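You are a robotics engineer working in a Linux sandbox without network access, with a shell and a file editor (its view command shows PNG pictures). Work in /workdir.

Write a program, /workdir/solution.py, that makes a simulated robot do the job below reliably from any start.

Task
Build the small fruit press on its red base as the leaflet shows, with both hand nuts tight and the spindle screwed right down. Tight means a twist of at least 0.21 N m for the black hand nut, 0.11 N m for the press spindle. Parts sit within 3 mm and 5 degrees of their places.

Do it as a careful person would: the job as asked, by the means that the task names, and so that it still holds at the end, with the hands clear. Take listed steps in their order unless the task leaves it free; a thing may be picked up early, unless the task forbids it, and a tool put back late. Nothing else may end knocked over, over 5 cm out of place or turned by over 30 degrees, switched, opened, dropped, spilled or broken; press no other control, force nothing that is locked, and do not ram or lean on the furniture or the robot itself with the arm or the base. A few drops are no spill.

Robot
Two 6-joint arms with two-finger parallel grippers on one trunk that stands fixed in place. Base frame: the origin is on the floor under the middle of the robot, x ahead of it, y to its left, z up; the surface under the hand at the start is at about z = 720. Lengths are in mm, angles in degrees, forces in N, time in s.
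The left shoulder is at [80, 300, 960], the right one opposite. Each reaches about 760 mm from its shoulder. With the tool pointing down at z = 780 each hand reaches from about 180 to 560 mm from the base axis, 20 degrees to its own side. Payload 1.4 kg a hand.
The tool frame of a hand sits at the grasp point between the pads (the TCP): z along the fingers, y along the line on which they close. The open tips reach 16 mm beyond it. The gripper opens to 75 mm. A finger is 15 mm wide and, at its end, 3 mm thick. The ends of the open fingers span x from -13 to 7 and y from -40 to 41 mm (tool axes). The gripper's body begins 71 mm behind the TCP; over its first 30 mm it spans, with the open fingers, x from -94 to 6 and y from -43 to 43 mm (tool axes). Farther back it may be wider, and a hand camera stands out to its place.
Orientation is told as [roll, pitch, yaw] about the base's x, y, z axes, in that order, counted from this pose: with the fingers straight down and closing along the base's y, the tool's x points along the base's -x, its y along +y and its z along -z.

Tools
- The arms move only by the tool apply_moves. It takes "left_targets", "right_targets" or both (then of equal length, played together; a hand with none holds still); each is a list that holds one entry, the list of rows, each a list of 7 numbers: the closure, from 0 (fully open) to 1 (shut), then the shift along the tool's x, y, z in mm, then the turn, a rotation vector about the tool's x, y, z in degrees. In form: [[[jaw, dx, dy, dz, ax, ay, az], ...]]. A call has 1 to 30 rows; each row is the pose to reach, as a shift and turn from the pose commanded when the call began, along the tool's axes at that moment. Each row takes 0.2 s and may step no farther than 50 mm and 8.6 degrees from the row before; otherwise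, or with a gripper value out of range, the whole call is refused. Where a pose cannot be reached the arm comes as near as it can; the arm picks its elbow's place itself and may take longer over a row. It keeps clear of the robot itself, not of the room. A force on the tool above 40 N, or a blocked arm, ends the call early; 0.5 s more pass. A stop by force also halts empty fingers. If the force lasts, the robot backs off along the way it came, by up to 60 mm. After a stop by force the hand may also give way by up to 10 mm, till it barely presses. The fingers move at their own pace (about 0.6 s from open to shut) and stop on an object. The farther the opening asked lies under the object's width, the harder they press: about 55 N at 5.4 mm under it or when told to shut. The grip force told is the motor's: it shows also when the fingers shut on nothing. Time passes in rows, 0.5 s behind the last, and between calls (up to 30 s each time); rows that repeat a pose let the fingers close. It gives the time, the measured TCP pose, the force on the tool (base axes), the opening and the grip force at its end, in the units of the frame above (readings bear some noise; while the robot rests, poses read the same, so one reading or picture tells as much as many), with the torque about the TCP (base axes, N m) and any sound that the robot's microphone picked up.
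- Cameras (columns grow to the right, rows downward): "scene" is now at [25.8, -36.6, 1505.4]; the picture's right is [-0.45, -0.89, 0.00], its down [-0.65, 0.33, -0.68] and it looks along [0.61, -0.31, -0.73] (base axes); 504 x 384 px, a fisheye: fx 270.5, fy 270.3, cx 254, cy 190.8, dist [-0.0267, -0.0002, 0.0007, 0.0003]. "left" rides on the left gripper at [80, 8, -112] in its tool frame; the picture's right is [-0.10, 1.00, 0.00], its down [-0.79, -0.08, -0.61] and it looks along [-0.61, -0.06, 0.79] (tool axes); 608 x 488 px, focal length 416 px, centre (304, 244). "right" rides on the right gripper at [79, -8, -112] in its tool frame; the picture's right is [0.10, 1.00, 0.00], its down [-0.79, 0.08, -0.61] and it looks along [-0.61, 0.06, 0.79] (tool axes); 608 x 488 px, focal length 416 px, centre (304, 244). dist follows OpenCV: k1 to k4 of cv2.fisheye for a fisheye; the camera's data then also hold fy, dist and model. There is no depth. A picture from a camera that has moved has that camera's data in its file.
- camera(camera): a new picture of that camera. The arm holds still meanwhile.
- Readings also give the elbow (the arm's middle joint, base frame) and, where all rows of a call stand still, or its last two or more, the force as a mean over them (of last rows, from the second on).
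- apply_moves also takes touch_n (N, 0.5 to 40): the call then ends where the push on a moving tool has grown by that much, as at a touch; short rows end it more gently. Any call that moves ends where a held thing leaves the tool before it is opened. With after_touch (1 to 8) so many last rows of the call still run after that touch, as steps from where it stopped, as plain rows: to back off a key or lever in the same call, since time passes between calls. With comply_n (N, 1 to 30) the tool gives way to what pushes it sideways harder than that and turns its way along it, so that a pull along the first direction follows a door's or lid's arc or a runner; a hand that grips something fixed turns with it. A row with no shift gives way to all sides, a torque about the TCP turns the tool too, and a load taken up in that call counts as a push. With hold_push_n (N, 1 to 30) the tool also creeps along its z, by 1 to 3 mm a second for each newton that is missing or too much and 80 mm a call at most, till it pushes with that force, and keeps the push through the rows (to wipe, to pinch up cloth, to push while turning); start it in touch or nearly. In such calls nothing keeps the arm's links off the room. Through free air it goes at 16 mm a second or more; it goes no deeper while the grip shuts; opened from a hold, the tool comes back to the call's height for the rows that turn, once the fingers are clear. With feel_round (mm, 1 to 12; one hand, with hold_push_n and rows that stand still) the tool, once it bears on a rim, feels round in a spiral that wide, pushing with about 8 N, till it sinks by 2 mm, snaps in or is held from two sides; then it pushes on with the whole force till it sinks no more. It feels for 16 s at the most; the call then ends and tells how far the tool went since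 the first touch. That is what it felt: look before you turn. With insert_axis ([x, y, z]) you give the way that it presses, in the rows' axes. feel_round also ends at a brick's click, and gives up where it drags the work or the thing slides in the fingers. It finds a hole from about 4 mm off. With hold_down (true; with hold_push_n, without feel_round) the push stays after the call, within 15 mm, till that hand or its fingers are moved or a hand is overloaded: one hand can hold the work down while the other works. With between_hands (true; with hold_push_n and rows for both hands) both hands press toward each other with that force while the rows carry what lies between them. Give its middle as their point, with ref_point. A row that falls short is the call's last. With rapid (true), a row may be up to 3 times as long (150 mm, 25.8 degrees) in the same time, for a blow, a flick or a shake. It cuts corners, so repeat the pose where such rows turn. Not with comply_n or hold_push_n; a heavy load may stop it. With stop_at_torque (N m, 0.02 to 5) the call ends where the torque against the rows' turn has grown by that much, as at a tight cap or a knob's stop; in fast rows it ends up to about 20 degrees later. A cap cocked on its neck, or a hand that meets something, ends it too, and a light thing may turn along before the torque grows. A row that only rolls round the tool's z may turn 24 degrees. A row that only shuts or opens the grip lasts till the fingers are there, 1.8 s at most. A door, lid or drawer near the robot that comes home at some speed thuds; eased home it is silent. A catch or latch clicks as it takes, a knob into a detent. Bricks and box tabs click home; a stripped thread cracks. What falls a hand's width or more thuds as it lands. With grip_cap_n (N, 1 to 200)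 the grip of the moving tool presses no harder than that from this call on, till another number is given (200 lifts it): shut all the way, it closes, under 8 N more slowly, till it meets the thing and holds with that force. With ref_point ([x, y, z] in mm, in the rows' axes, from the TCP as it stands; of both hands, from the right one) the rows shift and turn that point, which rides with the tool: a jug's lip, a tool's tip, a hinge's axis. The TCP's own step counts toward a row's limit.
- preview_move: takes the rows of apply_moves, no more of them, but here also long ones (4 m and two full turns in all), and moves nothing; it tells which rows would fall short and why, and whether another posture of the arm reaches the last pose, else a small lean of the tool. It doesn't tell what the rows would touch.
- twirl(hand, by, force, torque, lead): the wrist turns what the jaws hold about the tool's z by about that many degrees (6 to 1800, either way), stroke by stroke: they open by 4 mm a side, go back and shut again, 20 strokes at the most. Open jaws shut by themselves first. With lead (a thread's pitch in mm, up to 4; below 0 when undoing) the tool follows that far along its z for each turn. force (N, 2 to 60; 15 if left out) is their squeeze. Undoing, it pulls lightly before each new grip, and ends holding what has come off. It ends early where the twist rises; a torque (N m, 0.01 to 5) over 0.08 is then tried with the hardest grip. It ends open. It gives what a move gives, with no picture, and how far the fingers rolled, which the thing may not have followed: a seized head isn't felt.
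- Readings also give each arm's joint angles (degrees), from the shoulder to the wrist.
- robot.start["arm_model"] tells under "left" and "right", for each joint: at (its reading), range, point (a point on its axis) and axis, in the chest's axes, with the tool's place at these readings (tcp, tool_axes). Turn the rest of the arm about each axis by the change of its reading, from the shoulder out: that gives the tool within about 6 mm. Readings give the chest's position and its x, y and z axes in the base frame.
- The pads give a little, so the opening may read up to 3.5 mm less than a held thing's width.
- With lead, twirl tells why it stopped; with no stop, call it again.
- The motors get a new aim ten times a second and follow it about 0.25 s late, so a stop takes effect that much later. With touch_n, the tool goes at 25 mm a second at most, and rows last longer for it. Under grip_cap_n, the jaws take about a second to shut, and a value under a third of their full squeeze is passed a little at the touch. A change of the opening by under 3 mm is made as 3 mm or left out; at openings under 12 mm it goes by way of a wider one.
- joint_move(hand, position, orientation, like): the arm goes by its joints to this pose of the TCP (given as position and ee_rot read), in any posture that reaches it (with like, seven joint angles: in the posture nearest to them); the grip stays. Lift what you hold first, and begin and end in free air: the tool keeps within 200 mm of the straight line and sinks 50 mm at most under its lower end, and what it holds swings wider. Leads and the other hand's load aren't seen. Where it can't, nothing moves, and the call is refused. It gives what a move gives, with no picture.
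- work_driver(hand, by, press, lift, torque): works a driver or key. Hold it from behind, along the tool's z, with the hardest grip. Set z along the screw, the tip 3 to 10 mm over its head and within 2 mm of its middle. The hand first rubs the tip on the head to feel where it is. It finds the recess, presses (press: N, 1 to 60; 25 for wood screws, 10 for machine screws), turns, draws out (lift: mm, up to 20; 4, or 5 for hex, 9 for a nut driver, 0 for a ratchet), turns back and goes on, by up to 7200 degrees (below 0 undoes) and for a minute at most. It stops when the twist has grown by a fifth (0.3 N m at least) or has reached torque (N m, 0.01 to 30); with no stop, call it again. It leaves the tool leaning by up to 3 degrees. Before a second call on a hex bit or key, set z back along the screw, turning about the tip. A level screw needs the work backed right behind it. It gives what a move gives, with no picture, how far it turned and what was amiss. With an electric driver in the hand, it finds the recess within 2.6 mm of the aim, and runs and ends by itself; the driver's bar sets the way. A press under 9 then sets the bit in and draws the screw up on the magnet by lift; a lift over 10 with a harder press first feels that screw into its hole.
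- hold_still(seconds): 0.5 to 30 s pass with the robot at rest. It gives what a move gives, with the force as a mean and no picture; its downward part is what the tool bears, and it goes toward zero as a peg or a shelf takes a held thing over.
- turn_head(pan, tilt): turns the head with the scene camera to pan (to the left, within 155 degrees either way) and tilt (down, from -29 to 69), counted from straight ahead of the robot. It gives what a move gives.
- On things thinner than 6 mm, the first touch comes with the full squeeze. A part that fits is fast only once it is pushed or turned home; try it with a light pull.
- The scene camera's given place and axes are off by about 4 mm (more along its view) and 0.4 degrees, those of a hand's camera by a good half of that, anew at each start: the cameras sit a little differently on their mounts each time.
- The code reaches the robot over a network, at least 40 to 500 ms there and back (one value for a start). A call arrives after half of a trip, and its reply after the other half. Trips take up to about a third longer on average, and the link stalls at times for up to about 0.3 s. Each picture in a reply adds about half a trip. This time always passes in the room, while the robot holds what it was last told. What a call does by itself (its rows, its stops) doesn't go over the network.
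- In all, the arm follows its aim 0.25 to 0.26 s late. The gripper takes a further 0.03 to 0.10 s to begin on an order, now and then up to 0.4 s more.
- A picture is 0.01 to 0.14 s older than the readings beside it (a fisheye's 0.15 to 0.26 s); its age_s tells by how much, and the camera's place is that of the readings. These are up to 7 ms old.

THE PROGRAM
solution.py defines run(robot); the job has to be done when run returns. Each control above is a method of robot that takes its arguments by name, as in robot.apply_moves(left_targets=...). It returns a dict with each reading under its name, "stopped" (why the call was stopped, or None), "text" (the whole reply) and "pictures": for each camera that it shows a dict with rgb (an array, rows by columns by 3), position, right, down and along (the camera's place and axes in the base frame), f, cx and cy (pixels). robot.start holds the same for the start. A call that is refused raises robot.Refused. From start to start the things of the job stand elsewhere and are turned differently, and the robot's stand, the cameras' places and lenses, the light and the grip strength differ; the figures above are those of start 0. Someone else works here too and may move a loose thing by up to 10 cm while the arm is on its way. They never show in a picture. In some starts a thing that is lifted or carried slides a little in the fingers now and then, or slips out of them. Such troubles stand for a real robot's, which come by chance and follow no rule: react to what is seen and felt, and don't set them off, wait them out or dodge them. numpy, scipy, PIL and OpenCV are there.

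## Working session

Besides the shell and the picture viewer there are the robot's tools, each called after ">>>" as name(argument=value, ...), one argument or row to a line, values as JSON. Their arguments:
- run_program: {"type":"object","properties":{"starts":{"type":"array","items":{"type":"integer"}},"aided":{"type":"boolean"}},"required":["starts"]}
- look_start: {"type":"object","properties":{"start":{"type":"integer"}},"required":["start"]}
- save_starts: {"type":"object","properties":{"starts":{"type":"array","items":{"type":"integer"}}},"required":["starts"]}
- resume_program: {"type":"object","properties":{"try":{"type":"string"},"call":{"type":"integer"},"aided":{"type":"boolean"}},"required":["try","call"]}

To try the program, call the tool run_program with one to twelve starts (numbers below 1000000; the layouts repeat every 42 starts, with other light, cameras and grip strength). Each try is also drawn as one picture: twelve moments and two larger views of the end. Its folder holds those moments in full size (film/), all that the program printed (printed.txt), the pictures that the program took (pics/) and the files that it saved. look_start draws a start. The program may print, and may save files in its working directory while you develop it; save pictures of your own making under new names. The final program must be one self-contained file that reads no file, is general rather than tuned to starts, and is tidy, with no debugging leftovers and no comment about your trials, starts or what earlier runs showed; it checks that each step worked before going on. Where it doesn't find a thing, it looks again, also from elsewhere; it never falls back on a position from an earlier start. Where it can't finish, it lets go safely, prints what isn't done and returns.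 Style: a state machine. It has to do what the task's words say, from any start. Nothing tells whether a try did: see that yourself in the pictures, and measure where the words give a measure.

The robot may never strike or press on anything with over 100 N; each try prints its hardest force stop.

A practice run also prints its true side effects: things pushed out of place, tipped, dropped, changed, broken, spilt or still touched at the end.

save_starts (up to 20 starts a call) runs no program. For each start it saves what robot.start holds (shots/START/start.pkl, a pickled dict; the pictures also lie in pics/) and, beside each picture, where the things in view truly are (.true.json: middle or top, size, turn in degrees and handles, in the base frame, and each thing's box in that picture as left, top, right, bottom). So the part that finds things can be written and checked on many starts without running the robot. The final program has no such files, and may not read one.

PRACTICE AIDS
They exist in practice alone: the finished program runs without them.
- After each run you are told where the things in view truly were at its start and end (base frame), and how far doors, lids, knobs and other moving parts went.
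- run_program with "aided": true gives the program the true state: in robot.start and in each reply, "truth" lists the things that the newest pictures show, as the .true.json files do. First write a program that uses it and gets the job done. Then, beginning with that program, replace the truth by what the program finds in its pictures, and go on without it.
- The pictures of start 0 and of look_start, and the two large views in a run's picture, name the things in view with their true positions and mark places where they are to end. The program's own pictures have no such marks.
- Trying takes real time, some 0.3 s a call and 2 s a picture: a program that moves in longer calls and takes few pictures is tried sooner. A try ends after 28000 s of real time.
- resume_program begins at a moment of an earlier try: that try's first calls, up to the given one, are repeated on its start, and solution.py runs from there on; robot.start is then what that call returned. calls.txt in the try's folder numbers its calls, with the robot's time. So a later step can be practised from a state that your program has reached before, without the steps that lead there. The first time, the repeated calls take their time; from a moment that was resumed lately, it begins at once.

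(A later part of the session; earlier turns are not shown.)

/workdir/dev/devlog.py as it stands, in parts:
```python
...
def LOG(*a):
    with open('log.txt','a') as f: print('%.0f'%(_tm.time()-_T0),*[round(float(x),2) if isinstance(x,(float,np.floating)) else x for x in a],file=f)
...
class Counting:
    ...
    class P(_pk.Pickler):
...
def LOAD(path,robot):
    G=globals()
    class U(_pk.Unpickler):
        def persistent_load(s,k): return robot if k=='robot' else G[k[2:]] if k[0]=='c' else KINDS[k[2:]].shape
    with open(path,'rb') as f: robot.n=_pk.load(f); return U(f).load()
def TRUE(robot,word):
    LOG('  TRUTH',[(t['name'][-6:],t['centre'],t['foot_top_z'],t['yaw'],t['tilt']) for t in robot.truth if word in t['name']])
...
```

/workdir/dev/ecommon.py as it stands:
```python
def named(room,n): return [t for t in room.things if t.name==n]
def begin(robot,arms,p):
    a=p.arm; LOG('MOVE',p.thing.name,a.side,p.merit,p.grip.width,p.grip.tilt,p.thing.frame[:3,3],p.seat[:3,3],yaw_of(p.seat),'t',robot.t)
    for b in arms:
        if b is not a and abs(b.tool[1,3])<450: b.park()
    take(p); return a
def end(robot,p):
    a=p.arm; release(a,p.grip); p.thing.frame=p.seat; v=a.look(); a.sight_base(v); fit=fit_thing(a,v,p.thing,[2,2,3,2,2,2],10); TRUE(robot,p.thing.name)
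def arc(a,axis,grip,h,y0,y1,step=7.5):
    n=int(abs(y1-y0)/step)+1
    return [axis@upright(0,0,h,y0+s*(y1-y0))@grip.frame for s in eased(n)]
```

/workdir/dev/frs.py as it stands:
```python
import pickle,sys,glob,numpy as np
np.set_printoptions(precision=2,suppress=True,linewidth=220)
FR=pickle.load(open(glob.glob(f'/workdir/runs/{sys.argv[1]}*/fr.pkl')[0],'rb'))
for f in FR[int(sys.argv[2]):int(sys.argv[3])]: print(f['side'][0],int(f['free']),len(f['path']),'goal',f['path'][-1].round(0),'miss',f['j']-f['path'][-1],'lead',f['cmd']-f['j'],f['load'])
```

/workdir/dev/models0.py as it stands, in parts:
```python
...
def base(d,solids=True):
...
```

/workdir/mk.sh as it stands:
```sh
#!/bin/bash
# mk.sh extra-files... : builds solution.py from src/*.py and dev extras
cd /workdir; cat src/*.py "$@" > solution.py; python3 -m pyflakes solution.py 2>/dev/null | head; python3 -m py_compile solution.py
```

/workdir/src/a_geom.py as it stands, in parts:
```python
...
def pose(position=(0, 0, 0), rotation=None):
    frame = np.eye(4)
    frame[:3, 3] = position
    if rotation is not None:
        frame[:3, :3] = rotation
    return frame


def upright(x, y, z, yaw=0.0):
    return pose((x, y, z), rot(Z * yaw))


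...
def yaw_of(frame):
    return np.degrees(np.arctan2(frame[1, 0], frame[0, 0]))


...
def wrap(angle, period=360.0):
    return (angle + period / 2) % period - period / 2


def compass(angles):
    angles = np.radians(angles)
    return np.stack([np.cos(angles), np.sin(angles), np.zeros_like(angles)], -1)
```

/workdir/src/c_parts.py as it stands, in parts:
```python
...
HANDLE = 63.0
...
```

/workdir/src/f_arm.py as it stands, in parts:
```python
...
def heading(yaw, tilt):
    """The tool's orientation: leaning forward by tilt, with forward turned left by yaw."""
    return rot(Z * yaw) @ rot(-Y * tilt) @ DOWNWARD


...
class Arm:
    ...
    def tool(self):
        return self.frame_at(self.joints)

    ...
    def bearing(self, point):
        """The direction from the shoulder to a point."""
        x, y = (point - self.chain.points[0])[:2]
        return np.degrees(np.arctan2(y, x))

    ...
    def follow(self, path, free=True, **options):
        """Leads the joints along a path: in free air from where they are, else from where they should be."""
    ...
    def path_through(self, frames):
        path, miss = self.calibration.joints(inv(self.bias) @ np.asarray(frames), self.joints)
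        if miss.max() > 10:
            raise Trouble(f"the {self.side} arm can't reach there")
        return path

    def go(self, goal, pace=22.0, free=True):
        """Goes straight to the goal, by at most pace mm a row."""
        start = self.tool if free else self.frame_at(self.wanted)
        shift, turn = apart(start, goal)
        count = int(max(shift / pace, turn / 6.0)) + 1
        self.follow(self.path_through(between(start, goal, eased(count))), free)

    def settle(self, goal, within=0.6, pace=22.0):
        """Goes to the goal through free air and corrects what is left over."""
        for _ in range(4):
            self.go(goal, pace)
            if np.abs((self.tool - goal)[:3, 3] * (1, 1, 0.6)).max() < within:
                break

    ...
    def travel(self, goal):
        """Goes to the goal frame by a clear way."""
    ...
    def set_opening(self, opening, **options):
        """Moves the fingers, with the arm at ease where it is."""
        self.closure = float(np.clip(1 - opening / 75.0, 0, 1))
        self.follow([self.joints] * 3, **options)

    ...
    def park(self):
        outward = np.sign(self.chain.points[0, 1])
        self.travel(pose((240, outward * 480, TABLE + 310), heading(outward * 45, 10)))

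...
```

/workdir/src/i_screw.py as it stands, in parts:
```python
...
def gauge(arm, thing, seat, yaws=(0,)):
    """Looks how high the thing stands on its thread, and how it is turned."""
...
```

View /workdir/dev/m.png

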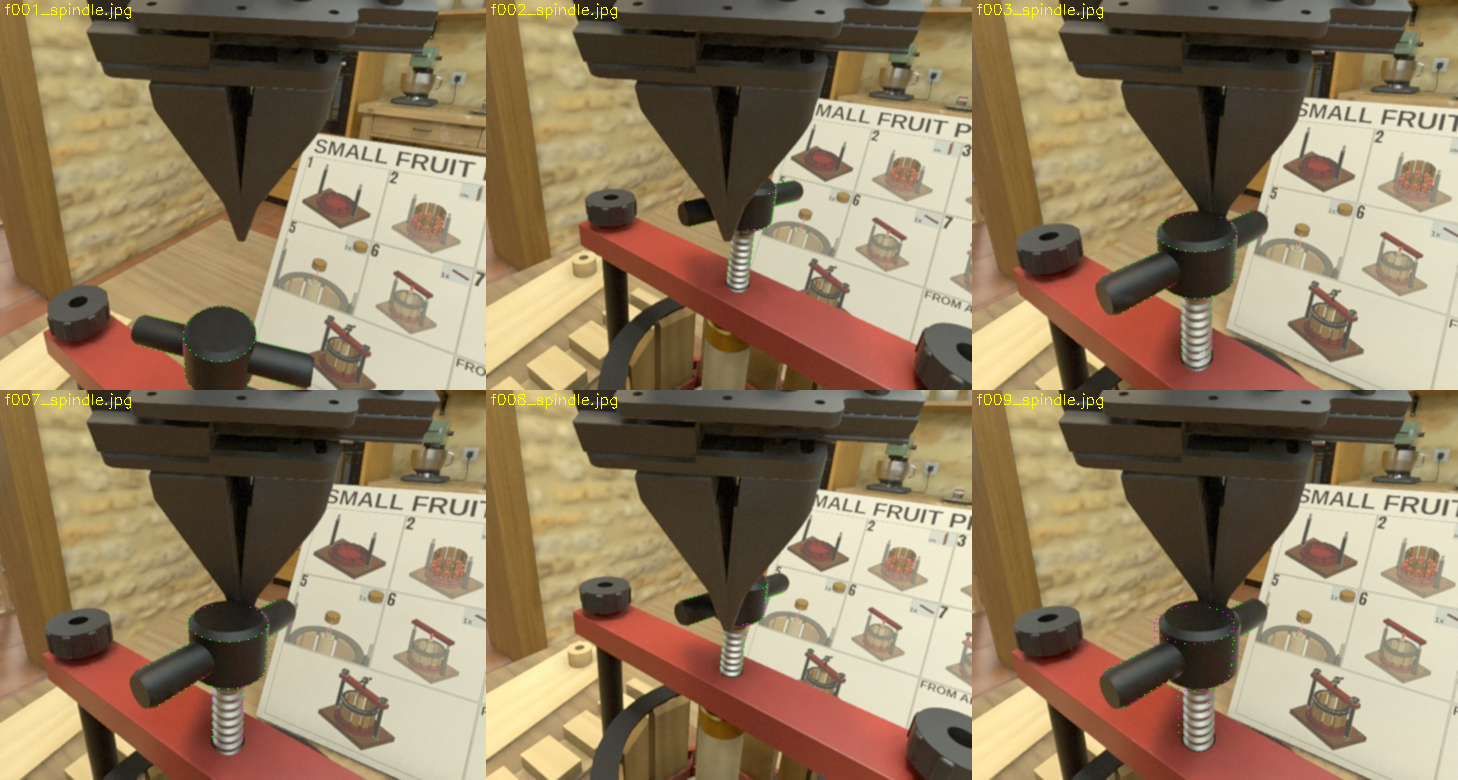

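```bash
cd /workdir; grep "base right" runs/027_start0/log.txt | cut -c1-120; python3 dev/frs.py 027 -14 1000; tail -22 runs/027_start0/calls.txt
```

```text
629   base right [-0.29  0.63 -0.46  0.02  0.03  0.01] [ 0 20] [0. 1.]
637   base right [-0.6  -0.16 -0.06 -0.04 -0.24 -0.18] [26 79] [0.87 0.81]
643   base right [-0.64 -0.21  0.44  0.02 -0.07 -0.06] [3 8] [0.23 0.16]
649   base right [-0.51 -0.21  0.08 -0.01 -0.15  0.01] [26 77] [0.9  0.81]
655   base right [-0.33  0.45  0.33 -0.05 -0.02 -0.03] [2 8] [0.15 0.16]
661   base right [ 0.01  0.23 -0.26 -0.02  0.04 -0.03] [27 76] [0.9  0.81]
667   base right [ 0.09  0.19  0.5  -0.01  0.04  0.  ] [3 4] [0.21 0.08]
675   base right [-0.17 -0.13 -0.45 -0.01 -0.09  0.01] [29 80] [0.97 0.83]
681   base right [-0.22  0.15  0.05 -0.03 -0.04 -0.01] [2 8] [0.14 0.16]
r 1 3 goal [-46.  -4.  95.  75.  87.  -0.] miss [-0.15 -0.13 -0.    0.12  0.24  0.14] lead [-0.12 -0.19  0.4  -0.41 -0.17 -0.03] None
r 1 17 goal [29. 34. 54. 58. 86.  0.] miss [-0.17 -0.06  0.02 -0.8  -0.48 -0.06] lead [ 0.38  0.23 -0.03 -0.15  0.05  0.19] None
r 1 1 goal [28. 33. 60. 55. 85. -1.] miss [ 0.05 -0.19 -0.03  0.19  0.1   0.07] lead [-0.28 -0.57  0.43 -0.64  0.01 -0.11] None
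r 1 6 goal [28. 31. 68. 47. 85. -1.] miss [ 0.01 -0.27  0.15 -0.08  0.13  0.12] lead [-0.26 -0.4   0.26 -0.46 -0.2  -0.21] None
r 0 8 goal [32. 19. 86. 42. 87.  2.] miss [-0.25  0.01 -0.36  0.24  2.02 -0.25] lead [ 0.56  0.34  0.3  -0.28 -1.77  0.41] None
r 0 8 goal [28. 31. 69. 47. 85. -1.] miss [ 0.4  -0.01 -0.36 -0.2  -1.22  0.36] lead [-0.65 -0.53  0.7  -0.3   1.07 -0.45] None
r 0 8 goal [32. 19. 86. 41. 87.  3.] miss [-0.31 -0.52  0.29 -0.46  1.86 -0.23] lead [ 0.62  0.88 -0.35  0.41 -1.61  0.39] None
r 0 8 goal [28. 31. 69. 46. 85. -1.] miss [ 0.39  0.15 -0.6  -0.03 -1.32  0.28] lead [-0.64 -0.7   0.94 -0.48  1.17 -0.37] None
r 0 8 goal [32. 19. 87. 41. 87.  2.] miss [-0.24 -0.22 -0.15  0.07  1.99 -0.23] lead [ 0.55  0.58  0.09 -0.11 -1.74  0.4 ] None
r 0 8 goal [28. 31. 70. 46. 85. -1.] miss [ 0.37  0.05 -0.38 -0.15 -1.35  0.22] lead [-0.63 -0.59  0.72 -0.35  1.19 -0.31] None
762 1576.6 s apply_moves
763 1578.0 s apply_moves
764 1582.3 s apply_moves
765 1582.6 s camera
766 1584.2 s apply_moves
767 1586.2 s apply_moves
768 1588.7 s apply_moves
769 1589.0 s camera
770 1591.8 s apply_moves
771 1592.1 s camera
772 1595.0 s apply_moves
773 1595.3 s camera
774 1598.2 s apply_moves
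775 1598.5 s camera
776 1601.4 s apply_moves
777 1601.7 s camera
778 1604.6 s apply_moves
779 1604.9 s camera
780 1607.8 s apply_moves
781 1608.1 s camera
782 1610.9 s apply_moves
783 1611.2 s camera
```

```bash
cd /workdir; cat > dev/e10.py <<'E'
def run(robot):
    robot=Counting(robot)
    room,arms=LOAD('/workdir/runs/026_start0/spindle.pkl',robot); W=room.base.frame; a=arms[1]
    sp=named(room,'spindle')[0]; seat=W@pose((0,0,170)); P=seat[:3,3]; br=a.bearing(P); R=heading(br,30); h=sp.frame[2,3]-P[2]
    def tip(ang,h,r=29): return pose(P+2*compass(br)+r*compass(float(ang))+(h+HANDLE-5)*Z-R@(-1,0,13),R)
    def where():
        d=a.tool[:3,3]+R@(-1,0,13)-P-2*compass(br); return np.degrees(np.arctan2(d[1],d[0])),np.hypot(*d[:2]),d[2]-HANDLE
    def gg(ang,h):
        a.go(tip(ang+25,h),5,False); a.go(tip(ang+25,h+25)); a.go(tip(br+180,h+25)); sp.frame=upright(*P[:2],P[2]+h,0); h=gauge(a,sp,seat,range(0,180,10)); LOG('  bar',wrap(yaw_of(sp.frame)-br,180)); TRUE(robot,'spindle'); return h
    a.set_opening(0); ang=yaw_of(sp.frame)+90
    a.travel(tip(ang,h+40)); h=gauge(a,sp,seat,range(-20,21,10)); ang=yaw_of(sp.frame)+70
    a.settle(tip(ang,h+30),1); a.settle(tip(ang,h),1.5,8)
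    for k in range(24):
        slow=h<4.5; step=15 if slow else 22.5
        try:
            a.follow(a.path_through([tip(ang-t,h-t/360*1.75) for t in np.arange(step,180.1,step)]),False,**({'touch_n':12} if slow else {}))
        except Stopped:
            ang=where()[0]; LOG('  stopped',wrap(ang-br),where(),h,a.force,a.moment); break
        ang-=180; h-=0.875; LOG('  crank',k,wrap(ang-br),h,wrap(where()[0]-ang),where()[1:],a.force,a.moment)
    h=gg(ang,h)
    bar=br+90+wrap(yaw_of(sp.frame)-br-90,180)
    a.settle(tip(bar+50,h+25),1); a.settle(tip(bar+50,h),1.5,8); ang=bar+35
    for k in range(0,24):
        a.follow(a.path_through([tip(ang-5*k,h)]*2),False)
        w=where(); LOG('  push',5*k,wrap(ang-w[0]),w[1:],a.force,a.moment,'twist',np.cross(a.tool[:3,3]-P,a.force)[2]/1000+a.moment[2])
        if np.linalg.norm(a.force)>28: break
    gg(w[0],h); a.park(); robot.camera(camera='scene')
E
./mk.sh dev/devlog.py dev/ecommon.py dev/e10.py
```

```text
(no output)
```

>>> resume_program(
  try="026_start0",
  call=762,
  aided=true,
)

```text
start 0: the program ran to its end; ended at 1684 s after 60 calls; force stops 0; side effects: none; picture: runs/028_start0/film.png
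truly, at the start (base frame, mm): brass thrust cap middle [391.0, 213.0, 733.0], turned -81.0 degrees; oak stave middle [388.0, 108.0, 778.0], turned 3.0 degrees; oak stave middle [431.0, 110.0, 778.0], turned 3.0 degrees; iron hoop middle [404.0, -368.0, 730.0], turned -100.0 degrees; oak stave middle [474.0, 112.0, 778.0], turned 3.0 degrees; oak stave middle [517.0, 114.0, 778.0], turned 3.0 degrees; wooden plunger middle [575.0, -355.0, 789.0], turned -92.0 degrees; oak stave middle [383.0, -233.0, 778.0], turned 1.0 degrees; oak stave middle [426.0, -232.0, 778.0], turned 1.0 degrees; oak stave middle [560.0, 116.0, 778.0], turned 3.0 degrees; oak stave middle [469.0, -231.0, 778.0], turned 1.0 degrees; oak stave middle [512.0, -230.0, 778.0], turned 1.0 degrees; oak stave middle [340.0, -234.0, 778.0], turned 1.0 degrees; red crossbar middle [316.0, -37.0, 729.0], turned -95.0 degrees; black hand nut middle [452.0, 211.0, 736.0], turned -81.0 degrees; black hand nut middle [505.0, 244.0, 736.0], turned -81.0 degrees
truly, at the end (base frame, mm): oak stave middle [423.0, -20.0, 796.0], turned -36.0 degrees; iron hoop middle [477.0, -57.0, 838.0], turned -10.0 degrees; oak stave middle [423.0, -96.0, 796.0], turned 36.0 degrees; wooden plunger middle [476.0, -57.0, 815.0], turned -48.0 degrees; oak stave middle [527.0, -95.0, 796.0], turned -36.0 degrees; oak stave middle [411.0, -58.0, 796.0], turned 1.0 degrees; oak stave middle [526.0, -21.0, 796.0], turned 36.0 degrees; oak stave middle [495.0, -119.0, 796.0], turned -72.0 degrees; red crossbar middle [476.0, -59.0, 904.0], turned -90.0 degrees; black hand nut middle [475.0, 47.0, 923.0], turned -51.0 degrees; black hand nut middle [475.0, -163.0, 923.0], turned -105.0 degrees; press spindle middle [476.0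, -59.0, 928.0], turned -91.0 degrees; stem thermometer middle [398.0, -614.0, 762.0], turned -90.0 degrees; yellow heater middle [388.0, -532.0, 742.0], turned -90.0 degrees; incubator parts board middle [388.0, -602.0, 743.0], turned -90.0 degrees; blue filler stopper middle [356.0, -682.0, 736.0], turned -90.0 degrees
```

```bash
cd /workdir; cut -c1-190 runs/028_start0/log.txt | grep -v -- '->' | sed 's/np.float64//g' | sed -E 's/([0-9]\.[0-9]{2})[0-9]+/\1/g'
```

```text
5   route 1 6.34 [45.   20.18]
10   base right [-0.48  0.53 -0.41  0.02  0.01 -0.01] [ 0 21] [0. 1.]
10   gauge spindle [ 0.55 -0.79  0.84  0.1 ] [69] [0.95] h 12.9
17   crank 0 150.24 12.02 11.78 ((26.58), (9.13)) [ 1.5 -0.4  1.1] [-0.08 -0.06 -0.02]
21   crank 1 -29.76 11.15 14.13 ((28.06), (8.68)) [7.  6.  2.4] [-0.1   0.07 -0.01]
25   crank 2 150.24 10.27 13.05 ((26.29), (6.44)) [-5.  -5.5 -2.1] [ 0.04 -0.02 -0.01]
29   crank 3 -29.76 9.4 14.78 ((28.79), (5.78)) [2.7 3.  0.7] [ 0.   -0.03 -0.02]
33   crank 4 150.24 8.52 15.01 ((26.02), (6.86)) [-3.  -2.7 -1. ] [-0.06 -0.13  0.02]
37   crank 5 -29.76 7.65 15.13 ((28.04), (4.65)) [1.9 3.3 0.8] [-0.04  0.05 -0.01]
41   crank 6 150.24 6.77 18.8 ((25.21), (5.83)) [-1.8 -1.   0.4] [-0.05 -0.07  0.02]
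45   crank 7 -29.76 5.9 12.29 ((28.81), (2.58)) [ 0.9  0.5 -0.3] [ 0.01  0.   -0.04]
49   crank 8 150.24 5.02 14.37 ((26.40), (1.61)) [-3.7 -3.4 -1.7] [-0.04 -0.09 -0.01]
52   crank 9 -29.76 4.15 14.93 ((28.04), (1.78)) [5.9 5.6 3.4] [-0.06  0.08  0.02]
60   crank 10 150.24 3.27 11.72 ((26.87), (-0.32)) [-5.3 -3.8 -0.8] [-0.01 -0.14  0.  ]
68   crank 11 -29.76 2.4 31.16 ((28.40), (-2.01)) [2.  3.8 1.4] [-0.03 -0.08 -0.09]
75   crank 12 150.24 1.52 24.97 ((25.45), (-0.92)) [-5.4 -6.2 -1.8] [ 0.07 -0.06  0.03]
78   TEXT 781 stopped in row 6 (right hand): the force on the tool changed by as much as was asked; the commanded pose now lies on the row's line, as far along as the tool got
78 STOP stopped in row 6 (right hand): the force on the tool changed by as much as was asked; the commanded pose now lies on the row's line, as far along as the tool got []
78   stopped -177.05 ((-146.86), (31.56), (-2.23)) 1.52 [0.9 1.1 1.8] [-0.15  0.07 -0.04]
85   base right [-0.4   0.15 -0.79  0.11 -0.17  0.06] [22 76] [0.96 0.9 ]
85   gauge spindle [ 0.28 -1.32  0.69 -0.98] [55] [0.77] h 2.21
85   bar -31.17
85   TRUTH [('pindle', [476.0, -59.0, 928.0], [891.0, 965.0], -91.0, 0)]
99   push 0 0.18 ((28.79), (-9.39)) [ 0.9 -0.1 -0.4] [ 0.    0.   -0.01] twist 0.01
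101   push 5 0.85 ((28.80), (-9.36)) [ 0.6 -0.9 -0.4] [ 0.07 -0.05  0.02] twist 0.06
103   push 10 2.04 ((28.88), (-9.28)) [-1.4 -1.4 -1.3] [ 0.   -0.07  0.03] twist 0.05
105   push 15 2.95 ((28.95), (-9.35)) [-0.8 -1.9  0.3] [ 0.06 -0.01  0.01] twist 0.05
107   push 20 3.16 ((29.00), (-9.45)) [-0.1 -2.  -0.1] [ 0.01 -0.02 -0.01] twist 0.05
108   push 25 3.71 ((28.94), (-9.46)) [-0.2 -3.4 -0.5] [ 0.07 -0.02  0.  ] twist 0.1
110   push 30 4.12 ((29.16), (-9.46)) [-0.9 -3.5 -0.4] [0.05 0.01 0.  ] twist 0.09
112   push 35 4.41 ((29.08), (-9.45)) [-1.3 -4.5  0.4] [ 0.08 -0.03  0.01] twist 0.12
114   push 40 4.88 ((28.94), (-9.29)) [-2.  -4.1  0. ] [ 0.09 -0.08 -0.05] twist 0.04
116   push 45 6.05 ((28.83), (-9.40)) [-0.7 -4.8  0.6] [ 0.1  -0.07  0.01] twist 0.14
118   push 50 6.44 ((28.84), (-9.38)) [-3.2 -7.1  1.2] [ 0.1  -0.07  0.03] twist 0.19
120   push 55 6.68 ((28.66), (-9.22)) [-2.  -6.2  1.9] [ 0.09 -0.04 -0.06] twist 0.09
122   push 60 6.84 ((28.63), (-9.03)) [-1.7 -6.6  0.6] [ 0.02 -0.04 -0.04] twist 0.13
124   push 65 6.66 ((28.46), (-8.83)) [-2. -6.  1.] [ 0.03  0.01 -0.04] twist 0.11
126   push 70 6.98 ((28.37), (-8.75)) [-2.6 -8.2  1.5] [ 0.11 -0.06 -0.01] twist 0.19
127   push 75 7.14 ((28.32), (-8.62)) [-2.2 -6.9  1.8] [ 0.12 -0.07 -0.01] twist 0.16
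129   push 80 7.51 ((28.19), (-8.63)) [-3.1 -7.8  1.8] [ 0.1  -0.09 -0.04] twist 0.15
131   push 85 7.23 ((28.18), (-8.50)) [-4.6 -8.3  2.5] [ 0.09 -0.08  0.  ] twist 0.18
133   push 90 7.45 ((28.10), (-8.40)) [-4.  -7.6  2.9] [ 0.1  -0.13 -0.06] twist 0.11
135   push 95 7.15 ((28.09), (-8.30)) [-5.1 -8.2  3.1] [ 0.08 -0.16 -0.04] twist 0.13
137   push 100 7.41 ((28.06), (-8.18)) [-6.  -8.7  2.4] [ 0.06 -0.11 -0.07] twist 0.1
139   push 105 7.63 ((28.08), (-8.08)) [-6.3 -7.2  3.7] [ 0.09 -0.22 -0.1 ] twist 0.02
141   push 110 8.51 ((28.08), (-7.98)) [-5.9 -8.   4. ] [ 0.07 -0.2  -0.09] twist 0.06
143   push 115 8.69 ((28.08), (-7.88)) [-7.4 -8.2  4.4] [ 0.09 -0.17 -0.09] twist 0.05
152   base right [-0.31  0.5  -0.8   0.18  0.02  0.01] [20 81] [0.91 0.96]
152   gauge spindle [ 0.3  -1.69  0.13 -1.37] [59] [0.81] h 2.34
152   bar -31.55
152   TRUTH [('pindle', [476.0, -59.0, 928.0], [891.0, 965.0], -91.0, 0)]
152   route 1 3.42 [ 7.66 45.  ]
```

```bash
cd /workdir; ls; wc -l src/*.py dev/*.py; cat mk.sh
```

```text
__pycache__
dev
mk.sh
pics
runs
shots
solution.py
src
start0
    81 src/a_geom.py
   105 src/b_shape.py
   168 src/c_parts.py
   197 src/d_view.py
   166 src/e_chain.py
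   327 src/f_arm.py
   141 src/g_plan.py
   179 src/h_hand.py
    95 src/i_screw.py
    37 dev/ba0.py
    21 dev/core.py
    52 dev/devlog.py
    24 dev/dims.py
    57 dev/e1.py
    27 dev/e10.py
    52 dev/e2.py
    16 dev/e3.py
    15 dev/e4.py
    22 dev/e5.py
    32 dev/e6.py
    29 dev/e7.py
    21 dev/e8.py
    22 dev/e9.py
    11 dev/ecommon.py
    11 dev/fing.py
    13 dev/fing2.py
    12 dev/fing3.py
     4 dev/frs.py
     8 dev/fs.py
    32 dev/kin.py
    20 dev/lay.py
    53 dev/lib0.py
    52 dev/lib1.py
    10 dev/mm.py
    36 dev/models0.py
     7 dev/mont.py
    69 dev/parts_p.py
    19 dev/plot.py
    14 dev/rect.py
    18 dev/setup.py
    10 dev/t1.py
    18 dev/t2.py
    13 dev/t3.py
    34 dev/t4.py
    13 dev/t5.py
    23 dev/t6.py
     8 dev/t7.py
    42 dev/t8.py
    21 dev/u1.py
    27 dev/u2.py
    13 dev/u3.py
    24 dev/u4.py
    11 dev/u5.py
    17 dev/u6.py
     7 dev/u7.py
     8 dev/u8.py
     7 dev/u9.py
    13 dev/v1.py
    19 dev/v2.py
    10 dev/v3.py
     9 dev/zoom.py
  2622 total
#!/bin/bash
# mk.sh extra-files... : builds solution.py from src/*.py and dev extras
cd /workdir; cat src/*.py "$@" > solution.py; python3 -m pyflakes solution.py 2>/dev/null | head; python3 -m py_compile solution.py
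```

```bash
cd /workdir; cat src/a_geom.py src/b_shape.py src/c_parts.py
```

```text
import itertools

import cv2
import numpy as np
from scipy.optimize import linear_sum_assignment
from scipy.spatial import ConvexHull
from scipy.spatial.transform import Rotation

# ---------------------------------------------------------------- rigid motions (mm, degrees)

X, Y, Z = np.eye(3)
DOWNWARD = np.diag([-1.0, 1.0, -1.0])


def unit(v):
    return v / np.maximum(np.linalg.norm(v, axis=-1, keepdims=True), 1e-12)


def rot(vector):
    return cv2.Rodrigues(np.radians(np.asarray(vector, float)))[0]


def rotvec(matrix):
    return Rotation.from_matrix(matrix[:3, :3]).as_rotvec(degrees=True)


def pose(position=(0, 0, 0), rotation=None):
    frame = np.eye(4)
    frame[:3, 3] = position
    if rotation is not None:
        frame[:3, :3] = rotation
    return frame


def upright(x, y, z, yaw=0.0):
    return pose((x, y, z), rot(Z * yaw))


def twist(vector):
    """The motion given by a shift and a rotation vector."""
    return pose(vector[:3], rot(vector[3:6]))


def untwist(frame):
    return np.r_[frame[:3, 3], rotvec(frame)]


def inv(frame):
    return pose(-frame[:3, :3].T @ frame[:3, 3], frame[:3, :3].T)


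def carry(frame, points):
    return np.asarray(points, float) @ frame[:3, :3].T + frame[:3, 3]


def shifted(frame, vector):
    return pose(frame[:3, 3] + vector, frame[:3, :3])


def turned(frame, vector, point):
    """The frame after a turn about a point of the frame it is given in."""
    return pose(point, rot(vector)) @ pose(-np.asarray(point, float)) @ frame


def yaw_of(frame):
    return np.degrees(np.arctan2(frame[1, 0], frame[0, 0]))


def lean_of(frame):
    return np.degrees(np.arccos(np.clip(frame[2, 2], -1, 1)))


def wrap(angle, period=360.0):
    return (angle + period / 2) % period - period / 2


def compass(angles):
    angles = np.radians(angles)
    return np.stack([np.cos(angles), np.sin(angles), np.zeros_like(angles)], -1)


# ---------------------------------------------------------------- shapes

ANY = np.zeros(3)
LIGHTER = unit(np.ones(3))
DARKER = -LIGHTER
REDDER = unit(np.array([0.5, -1.0, -0.3]))


class Shape:
    """Edge samples to be found in pictures, and convex solids that hide things and may be hit.

    Each sample has a tangent, a direction towards its own face, and the tint by which that face
    differs from what lies across the edge. A sample with a radius lies on a rod's outline.
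    """

    def __init__(self):
        self.points, self.tangents, self.sides, self.tints = (np.zeros((0, 3)) for _ in range(4))
        self.radii = np.zeros(0)
        self.solids = []

    def add(self, points, tangents, sides, tint, radius=0.0):
        for name, value in zip(("points", "tangents", "sides", "tints"), (points, tangents, sides, tint)):
            setattr(self, name, np.vstack([getattr(self, name), np.broadcast_to(value, points.shape)]))
        self.radii = np.r_[self.radii, np.full(len(points), radius)]

    def line(self, a, b, side, tint, count, radius=0.0):
        a, b = np.asarray(a, float), np.asarray(b, float)
        share = (np.arange(count)[:, None] + 0.75) / (count + 0.5)
        self.add(a + share * (b - a), unit(b - a), side, tint, radius)

    def rectangle(self, frame, half_x, half_y, tint, counts, inside=True):
        """The four edges of a rectangle; counts are the samples along x and along y."""
        for sign in (1, -1):
            way = -sign if inside else sign
            ends = carry(frame, [(-half_x, sign * half_y, 0), (half_x, sign * half_y, 0)])
            self.line(*ends, way * frame[:3, 1], tint, counts[0])
            ends = carry(frame, [(sign * half_x, -half_y, 0), (sign * half_x, half_y, 0)])
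            self.line(*ends, way * frame[:3, 0], tint, counts[1])

    def circle(self, centre, radius, tint, count, inside=True):
        out = compass((np.arange(count) + 0.5) * 360 / count)
        self.add(np.asarray(centre, float) + radius * out, np.cross(Z, out), -out if inside else out, tint)

    def outline(self, a, b, radius, tint, count):
        for sign in (1, -1):
            self.line(a, b, ANY, tint, count, sign * radius)

    def hull(self, corners):
        corners = np.asarray(corners, float)
        planes = np.unique(np.round(ConvexHull(corners).equations, 4), axis=0)
        middle = corners.mean(0)
        self.solids.append((planes, middle, np.linalg.norm(corners - middle, axis=1).max()))

    def box(self, frame, half_x, half_y, low, high):
        self.hull(carry(frame, list(itertools.product((-half_x, half_x), (-half_y, half_y), (low, high)))))

    def drum(self, x, y, radius, low, high):
        ring = radius * compass(np.arange(0, 360, 22.5)) + (x, y, 0)
        self.hull(np.vstack([ring + low * Z, ring + high * Z]))

    def tube(self, inner, outer, low, high):
        for angle in range(0, 360, 15):
            ends = compass(np.array([angle, angle + 15.0]))
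            self.hull([r * e + z * Z for r in (inner * 1.009, outer) for e in ends for z in (low, high)])

    def hides(self, points, eye, margin=-0.25):
        """Which points this shape hides from the eye (both in the shape's frame)."""
        hidden = np.zeros(len(points), bool)
        rays = eye - points
        ways = unit(rays)
        for planes, middle, radius in self.solids:
            near = np.linalg.norm(np.cross(ways, middle - eye), axis=1) < radius + max(margin, 0)
            near = np.flatnonzero(near & ~hidden)
            if len(near):
                height = points[near] @ planes[:, :3].T + planes[:, 3] - margin
                rate = rays[near] @ planes[:, :3].T
                cut = -height / np.where(np.abs(rate) < 1e-9, 1e-9, rate)
                enter = np.where(rate <= -1e-9, cut, 0).max(1)
                leave = np.where(rate > -1e-9, cut, 1).min(1)
                hidden[near[np.maximum(enter, 0) < np.minimum(leave, 1)]] = True
        return hidden

    def distance(self, points, beyond=40.0):
        """A lower bound of each point's distance from the shape, negative inside it."""
        least = np.full(len(points), beyond)
        for planes, middle, radius in self.solids:
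            near = np.flatnonzero(((points - middle) ** 2).sum(1) < (radius + beyond) ** 2)
            if len(near):
                least[near] = np.minimum(least[near], (points[near] @ planes[:, :3].T + planes[:, 3]).max(1))
        return least

    def seen_from(self, eye):
        """The samples and their sides, with the rods' outlines as they lie for this eye."""
        points, sides = self.points.copy(), self.sides.copy()
        rods = self.radii != 0
        axis, radius = self.tangents[rods], self.radii[rods, None]
        toward = eye - points[rods]
        toward -= axis * (toward * axis).sum(1, keepdims=True)
        share = np.minimum(np.abs(radius) / np.linalg.norm(toward, axis=1, keepdims=True), 0.99)
        out = np.sign(radius) * np.cross(axis, unit(toward)) * np.sqrt(1 - share ** 2) + unit(toward) * share
        points[rods] += np.abs(radius) * out
        sides[rods] = -out
        return points, sides


# ---------------------------------------------------------------- the kit (each frame at the part's foot)

TABLE = 720.0
FLOOR = 25.8
POCKET_RADIUS = 64.6
POST = 106.0
SHOULDER = 175.7
STUD_TOP = 202.1
SLOT_STEP = 43.0
STEM_TOP = 129.3
BAR_HEIGHT = 18.0
HANDLE = 63.0


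def make_base():
    shape = Shape()
    for angle in range(0, 360, 36):
        frame = upright(0, 0, 0, angle)
        out, along = frame[:3, 0], frame[:3, 1]
        for radius, way in ((54.7, 1), (57.3, -1), (71.9, 1), (74.4, -1)):
            shape.line(*carry(frame, [(radius, -15, 49), (radius, 15, 49)]), way * out, LIGHTER, 7)
        shape.line(*carry(frame, [(54.7, -15, FLOOR), (54.7, 15, FLOOR)]), Z, DARKER, 5)
        for sign, (width, way) in itertools.product((1, -1), ((15.75, 1), (18.65, -1))):
            ends = carry(frame, [(59, sign * width, 46.9), (71, sign * width, 46.9)])
            shape.line(*ends, sign * way * along, LIGHTER, 3)
        for sign in (1, -1):
            shape.box(frame @ pose((POCKET_RADIUS, sign * 17.2, 0)), 9, 1.45, 20, 46.9)
            shape.box(frame @ pose((POCKET_RADIUS + sign * 8.55, 0, 0)), 1.3, 15.75, 20, 49)
    shape.circle((0, 0, 37), 90, ANY, 72)
    shape.circle((0, 0, 37), 85.5, LIGHTER, 72, inside=False)
    shape.tube(85.5, 90, 18, 37)
    shape.rectangle(pose((0, 0, 18)), 95, 125, ANY, (16, 20))
    shape.box(np.eye(4), 95, 125, 0, 18)
    for y in (POST, -POST):
        shape.outline((0, y, 28), (0, y, SHOULDER - 2), 8.7, DARKER, 22)
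        shape.circle((0, y, SHOULDER), 8.7, DARKER, 12)
        shape.outline((0, y, SHOULDER + 3), (0, y, STUD_TOP - 2), 5, ANY, 5)
        shape.circle((0, y, STUD_TOP), 5, ANY, 8)
        shape.drum(0, y, 8.7, 18, SHOULDER)
        shape.drum(0, y, 5, SHOULDER, STUD_TOP)
    return shape


def make_stave():
    shape = Shape()
    for a, b in itertools.product((1, -1), repeat=2):
        shape.line((a * 5.9, b * 15.45, 0), (a * 5.9, b * 15.45, 94.6), ANY, ANY, 20)
        shape.line((a * 5.9, b * 15.45, 94.6), (a * 3.1, b * 15.45, 100), ANY, ANY, 2)
    for a in (1, -1):
        for x, z in ((5.9, 94.6), (3.1, 100), (5.9, 0)):
            shape.line((a * x, -15.45, z), (a * x, 15.45, z), ANY, ANY, 7)
        shape.line((-3.1, a * 15.45, 100), (3.1, a * 15.45, 100), ANY, ANY, 2)
    shape.hull([(a * x, b * 15.45, z) for a in (1, -1) for b in (1, -1) for x, z in ((5.9, 0), (5.9, 94.6), (3.1, 100))])
    return shape


def make_rack():
    shape = Shape()
    ends = [-105] + [SLOT_STEP * slot + side * 6.5 for slot in range(-2, 3) for side in (-1, 1)] + [105]
    for low, high in zip(ends[::2], ends[1::2]):
        block = pose(((low + high) / 2, 0, 26))
        shape.rectangle(block, (high - low) / 2, 21, LIGHTER, (4, 6))
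        shape.box(block, (high - low) / 2, 21, -18, 0)
    shape.box(np.eye(4), 105, 22, 0, 8)
    return shape


def make_hoop():
    shape = Shape()
    shape.circle((0, 0, 20), 76.5, DARKER, 60)
    shape.circle((0, 0, 0), 76.5, ANY, 60)
    shape.circle((0, 0, 20), 60.8, ANY, 60, inside=False)
    shape.circle((0, 0, 0), 74, ANY, 60, inside=False)
    shape.tube(60.8, 76.5, 15, 20)
    shape.tube(73.8, 76.5, 0, 20)
    return shape


def make_plunger():
    shape = Shape()
    for radius, z, count in ((52, 2.5, 40), (52, 15.6, 40), (50, 17.7, 40), (13.9, 17.7, 16), (13.9, STEM_TOP, 20),
                             (6.2, STEM_TOP, 12), (4.8, 139, 12)):
        shape.circle((0, 0, z), radius, ANY, count)
    shape.outline((0, 0, 18), (0, 0, STEM_TOP), 13.9, ANY, 24)
    shape.outline((0, 0, STEM_TOP), (0, 0, 137.5), 6.2, ANY, 3)
    shape.drum(0, 0, 52, 0, 15.6)
    shape.drum(0, 0, 13.9, 15.6, STEM_TOP)
    shape.drum(0, 0, 6.2, STEM_TOP, 137.5)
    return shape


def make_cap():
    shape = Shape()
    shape.circle((0, 0, 0), 15, ANY, 32)
    shape.circle((0, 0, 14), 14.1, ANY, 32)
    shape.outline((0, 0, 0), (0, 0, 13), 15, ANY, 5)
    shape.drum(0, 0, 15, 0, 13.2)
    return shape


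def make_bar():
    shape = Shape()
    shape.rectangle(pose((0, 0, BAR_HEIGHT)), 122, 17, ANY, (40, 8))
    shape.rectangle(np.eye(4), 122, 17, ANY, (40, 8))
    for x, radius in ((POST, 5.4), (-POST, 5.4), (0, 6.4)):
        shape.circle((x, 0, BAR_HEIGHT), radius, DARKER, 16)
    shape.box(np.eye(4), 122, 17, 0, BAR_HEIGHT)
    return shape


def make_nut():
    shape = Shape()
    shape.circle((0, 0, 6), 16, ANY, 32)
    shape.circle((0, 0, 20), 15.9, ANY, 32)
    shape.circle((0, 0, 20), 5.1, ANY, 16)
    shape.outline((0, 0, 6), (0, 0, 20), 16, DARKER, 5)
    shape.drum(0, 0, 16, 6, 20)
    shape.drum(0, 0, 11, 0, 6)
    return shape


def make_spindle():
    shape = Shape()
    shape.circle((0, 0, 54), 13.8, ANY, 28)
    shape.circle((0, 0, 72), 13.8, ANY, 28)
    shape.outline((0, 0, 54), (0, 0, 72), 13.8, DARKER, 6)
    shape.outline((0, 0, 2), (0, 0, 54), 5.9, ANY, 14)
    for sign in (1, -1):
        shape.outline((sign * 14, 0, HANDLE), (sign * 34.5, 0, HANDLE), 5.9, DARKER, 8)
    shape.drum(0, 0, 13.8, 54, 72)
    shape.drum(0, 0, 5.9, 0, 54)
    shape.hull([(x, 5.9 * y, HANDLE + 5.9 * z) for y, z, _ in compass(np.arange(0, 360, 30)) for x in (-36, 36)])
    return shape


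def make_holder():
    shape = Shape()
    shape.drum(0, 0, 16, 0, 25)
    return shape


def make_fingers(opening):
    """The fingers' outline, as the hand's own camera sees it, in the tool's frame."""
    shape = Shape()
    for sign in (1, -1):
        tip, knee, root, back_tip, back_root = (
            (x, sign * (opening / 2 + y), z) for x, y, z in
            ((6.3, 2.4, 15), (6.3, 7.45, -12.67), (6.3, 22.26, -48), (-9.5, 0.5, 15), (-47, 1.75, -33)))
        shape.line(tip, knee, -sign * Y, DARKER, 10)
        shape.line(knee, root, -sign * Y, DARKER, 14)
        shape.line(back_tip, back_root, sign * Y, DARKER, 14)
    return shape


def finger_sections(opening):
    """For each finger, the corners of its cross-sections from the tip back."""
    sections = ((15.5, -8.5, 2.4), (-12.7, -31, 7.5), (-48, -64, 22.3), (-64, -74, 23))
    return np.array([[[(x, sign * (opening / 2 + y), z) for x, y in ((6.3, 0), (6.3, thick), (back, thick), (back, 0))]
                      for z, back, thick in sections] for sign in (1, -1)])


def make_gripper(opening):
    shape = Shape()
    for finger in finger_sections(opening):
        shape.hull(finger[:2].reshape(-1, 3))
        shape.hull(finger[1:].reshape(-1, 3))
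    shape.box(pose((-42, 0, 0)), 52, 45, -100, -60)
    return shape
```

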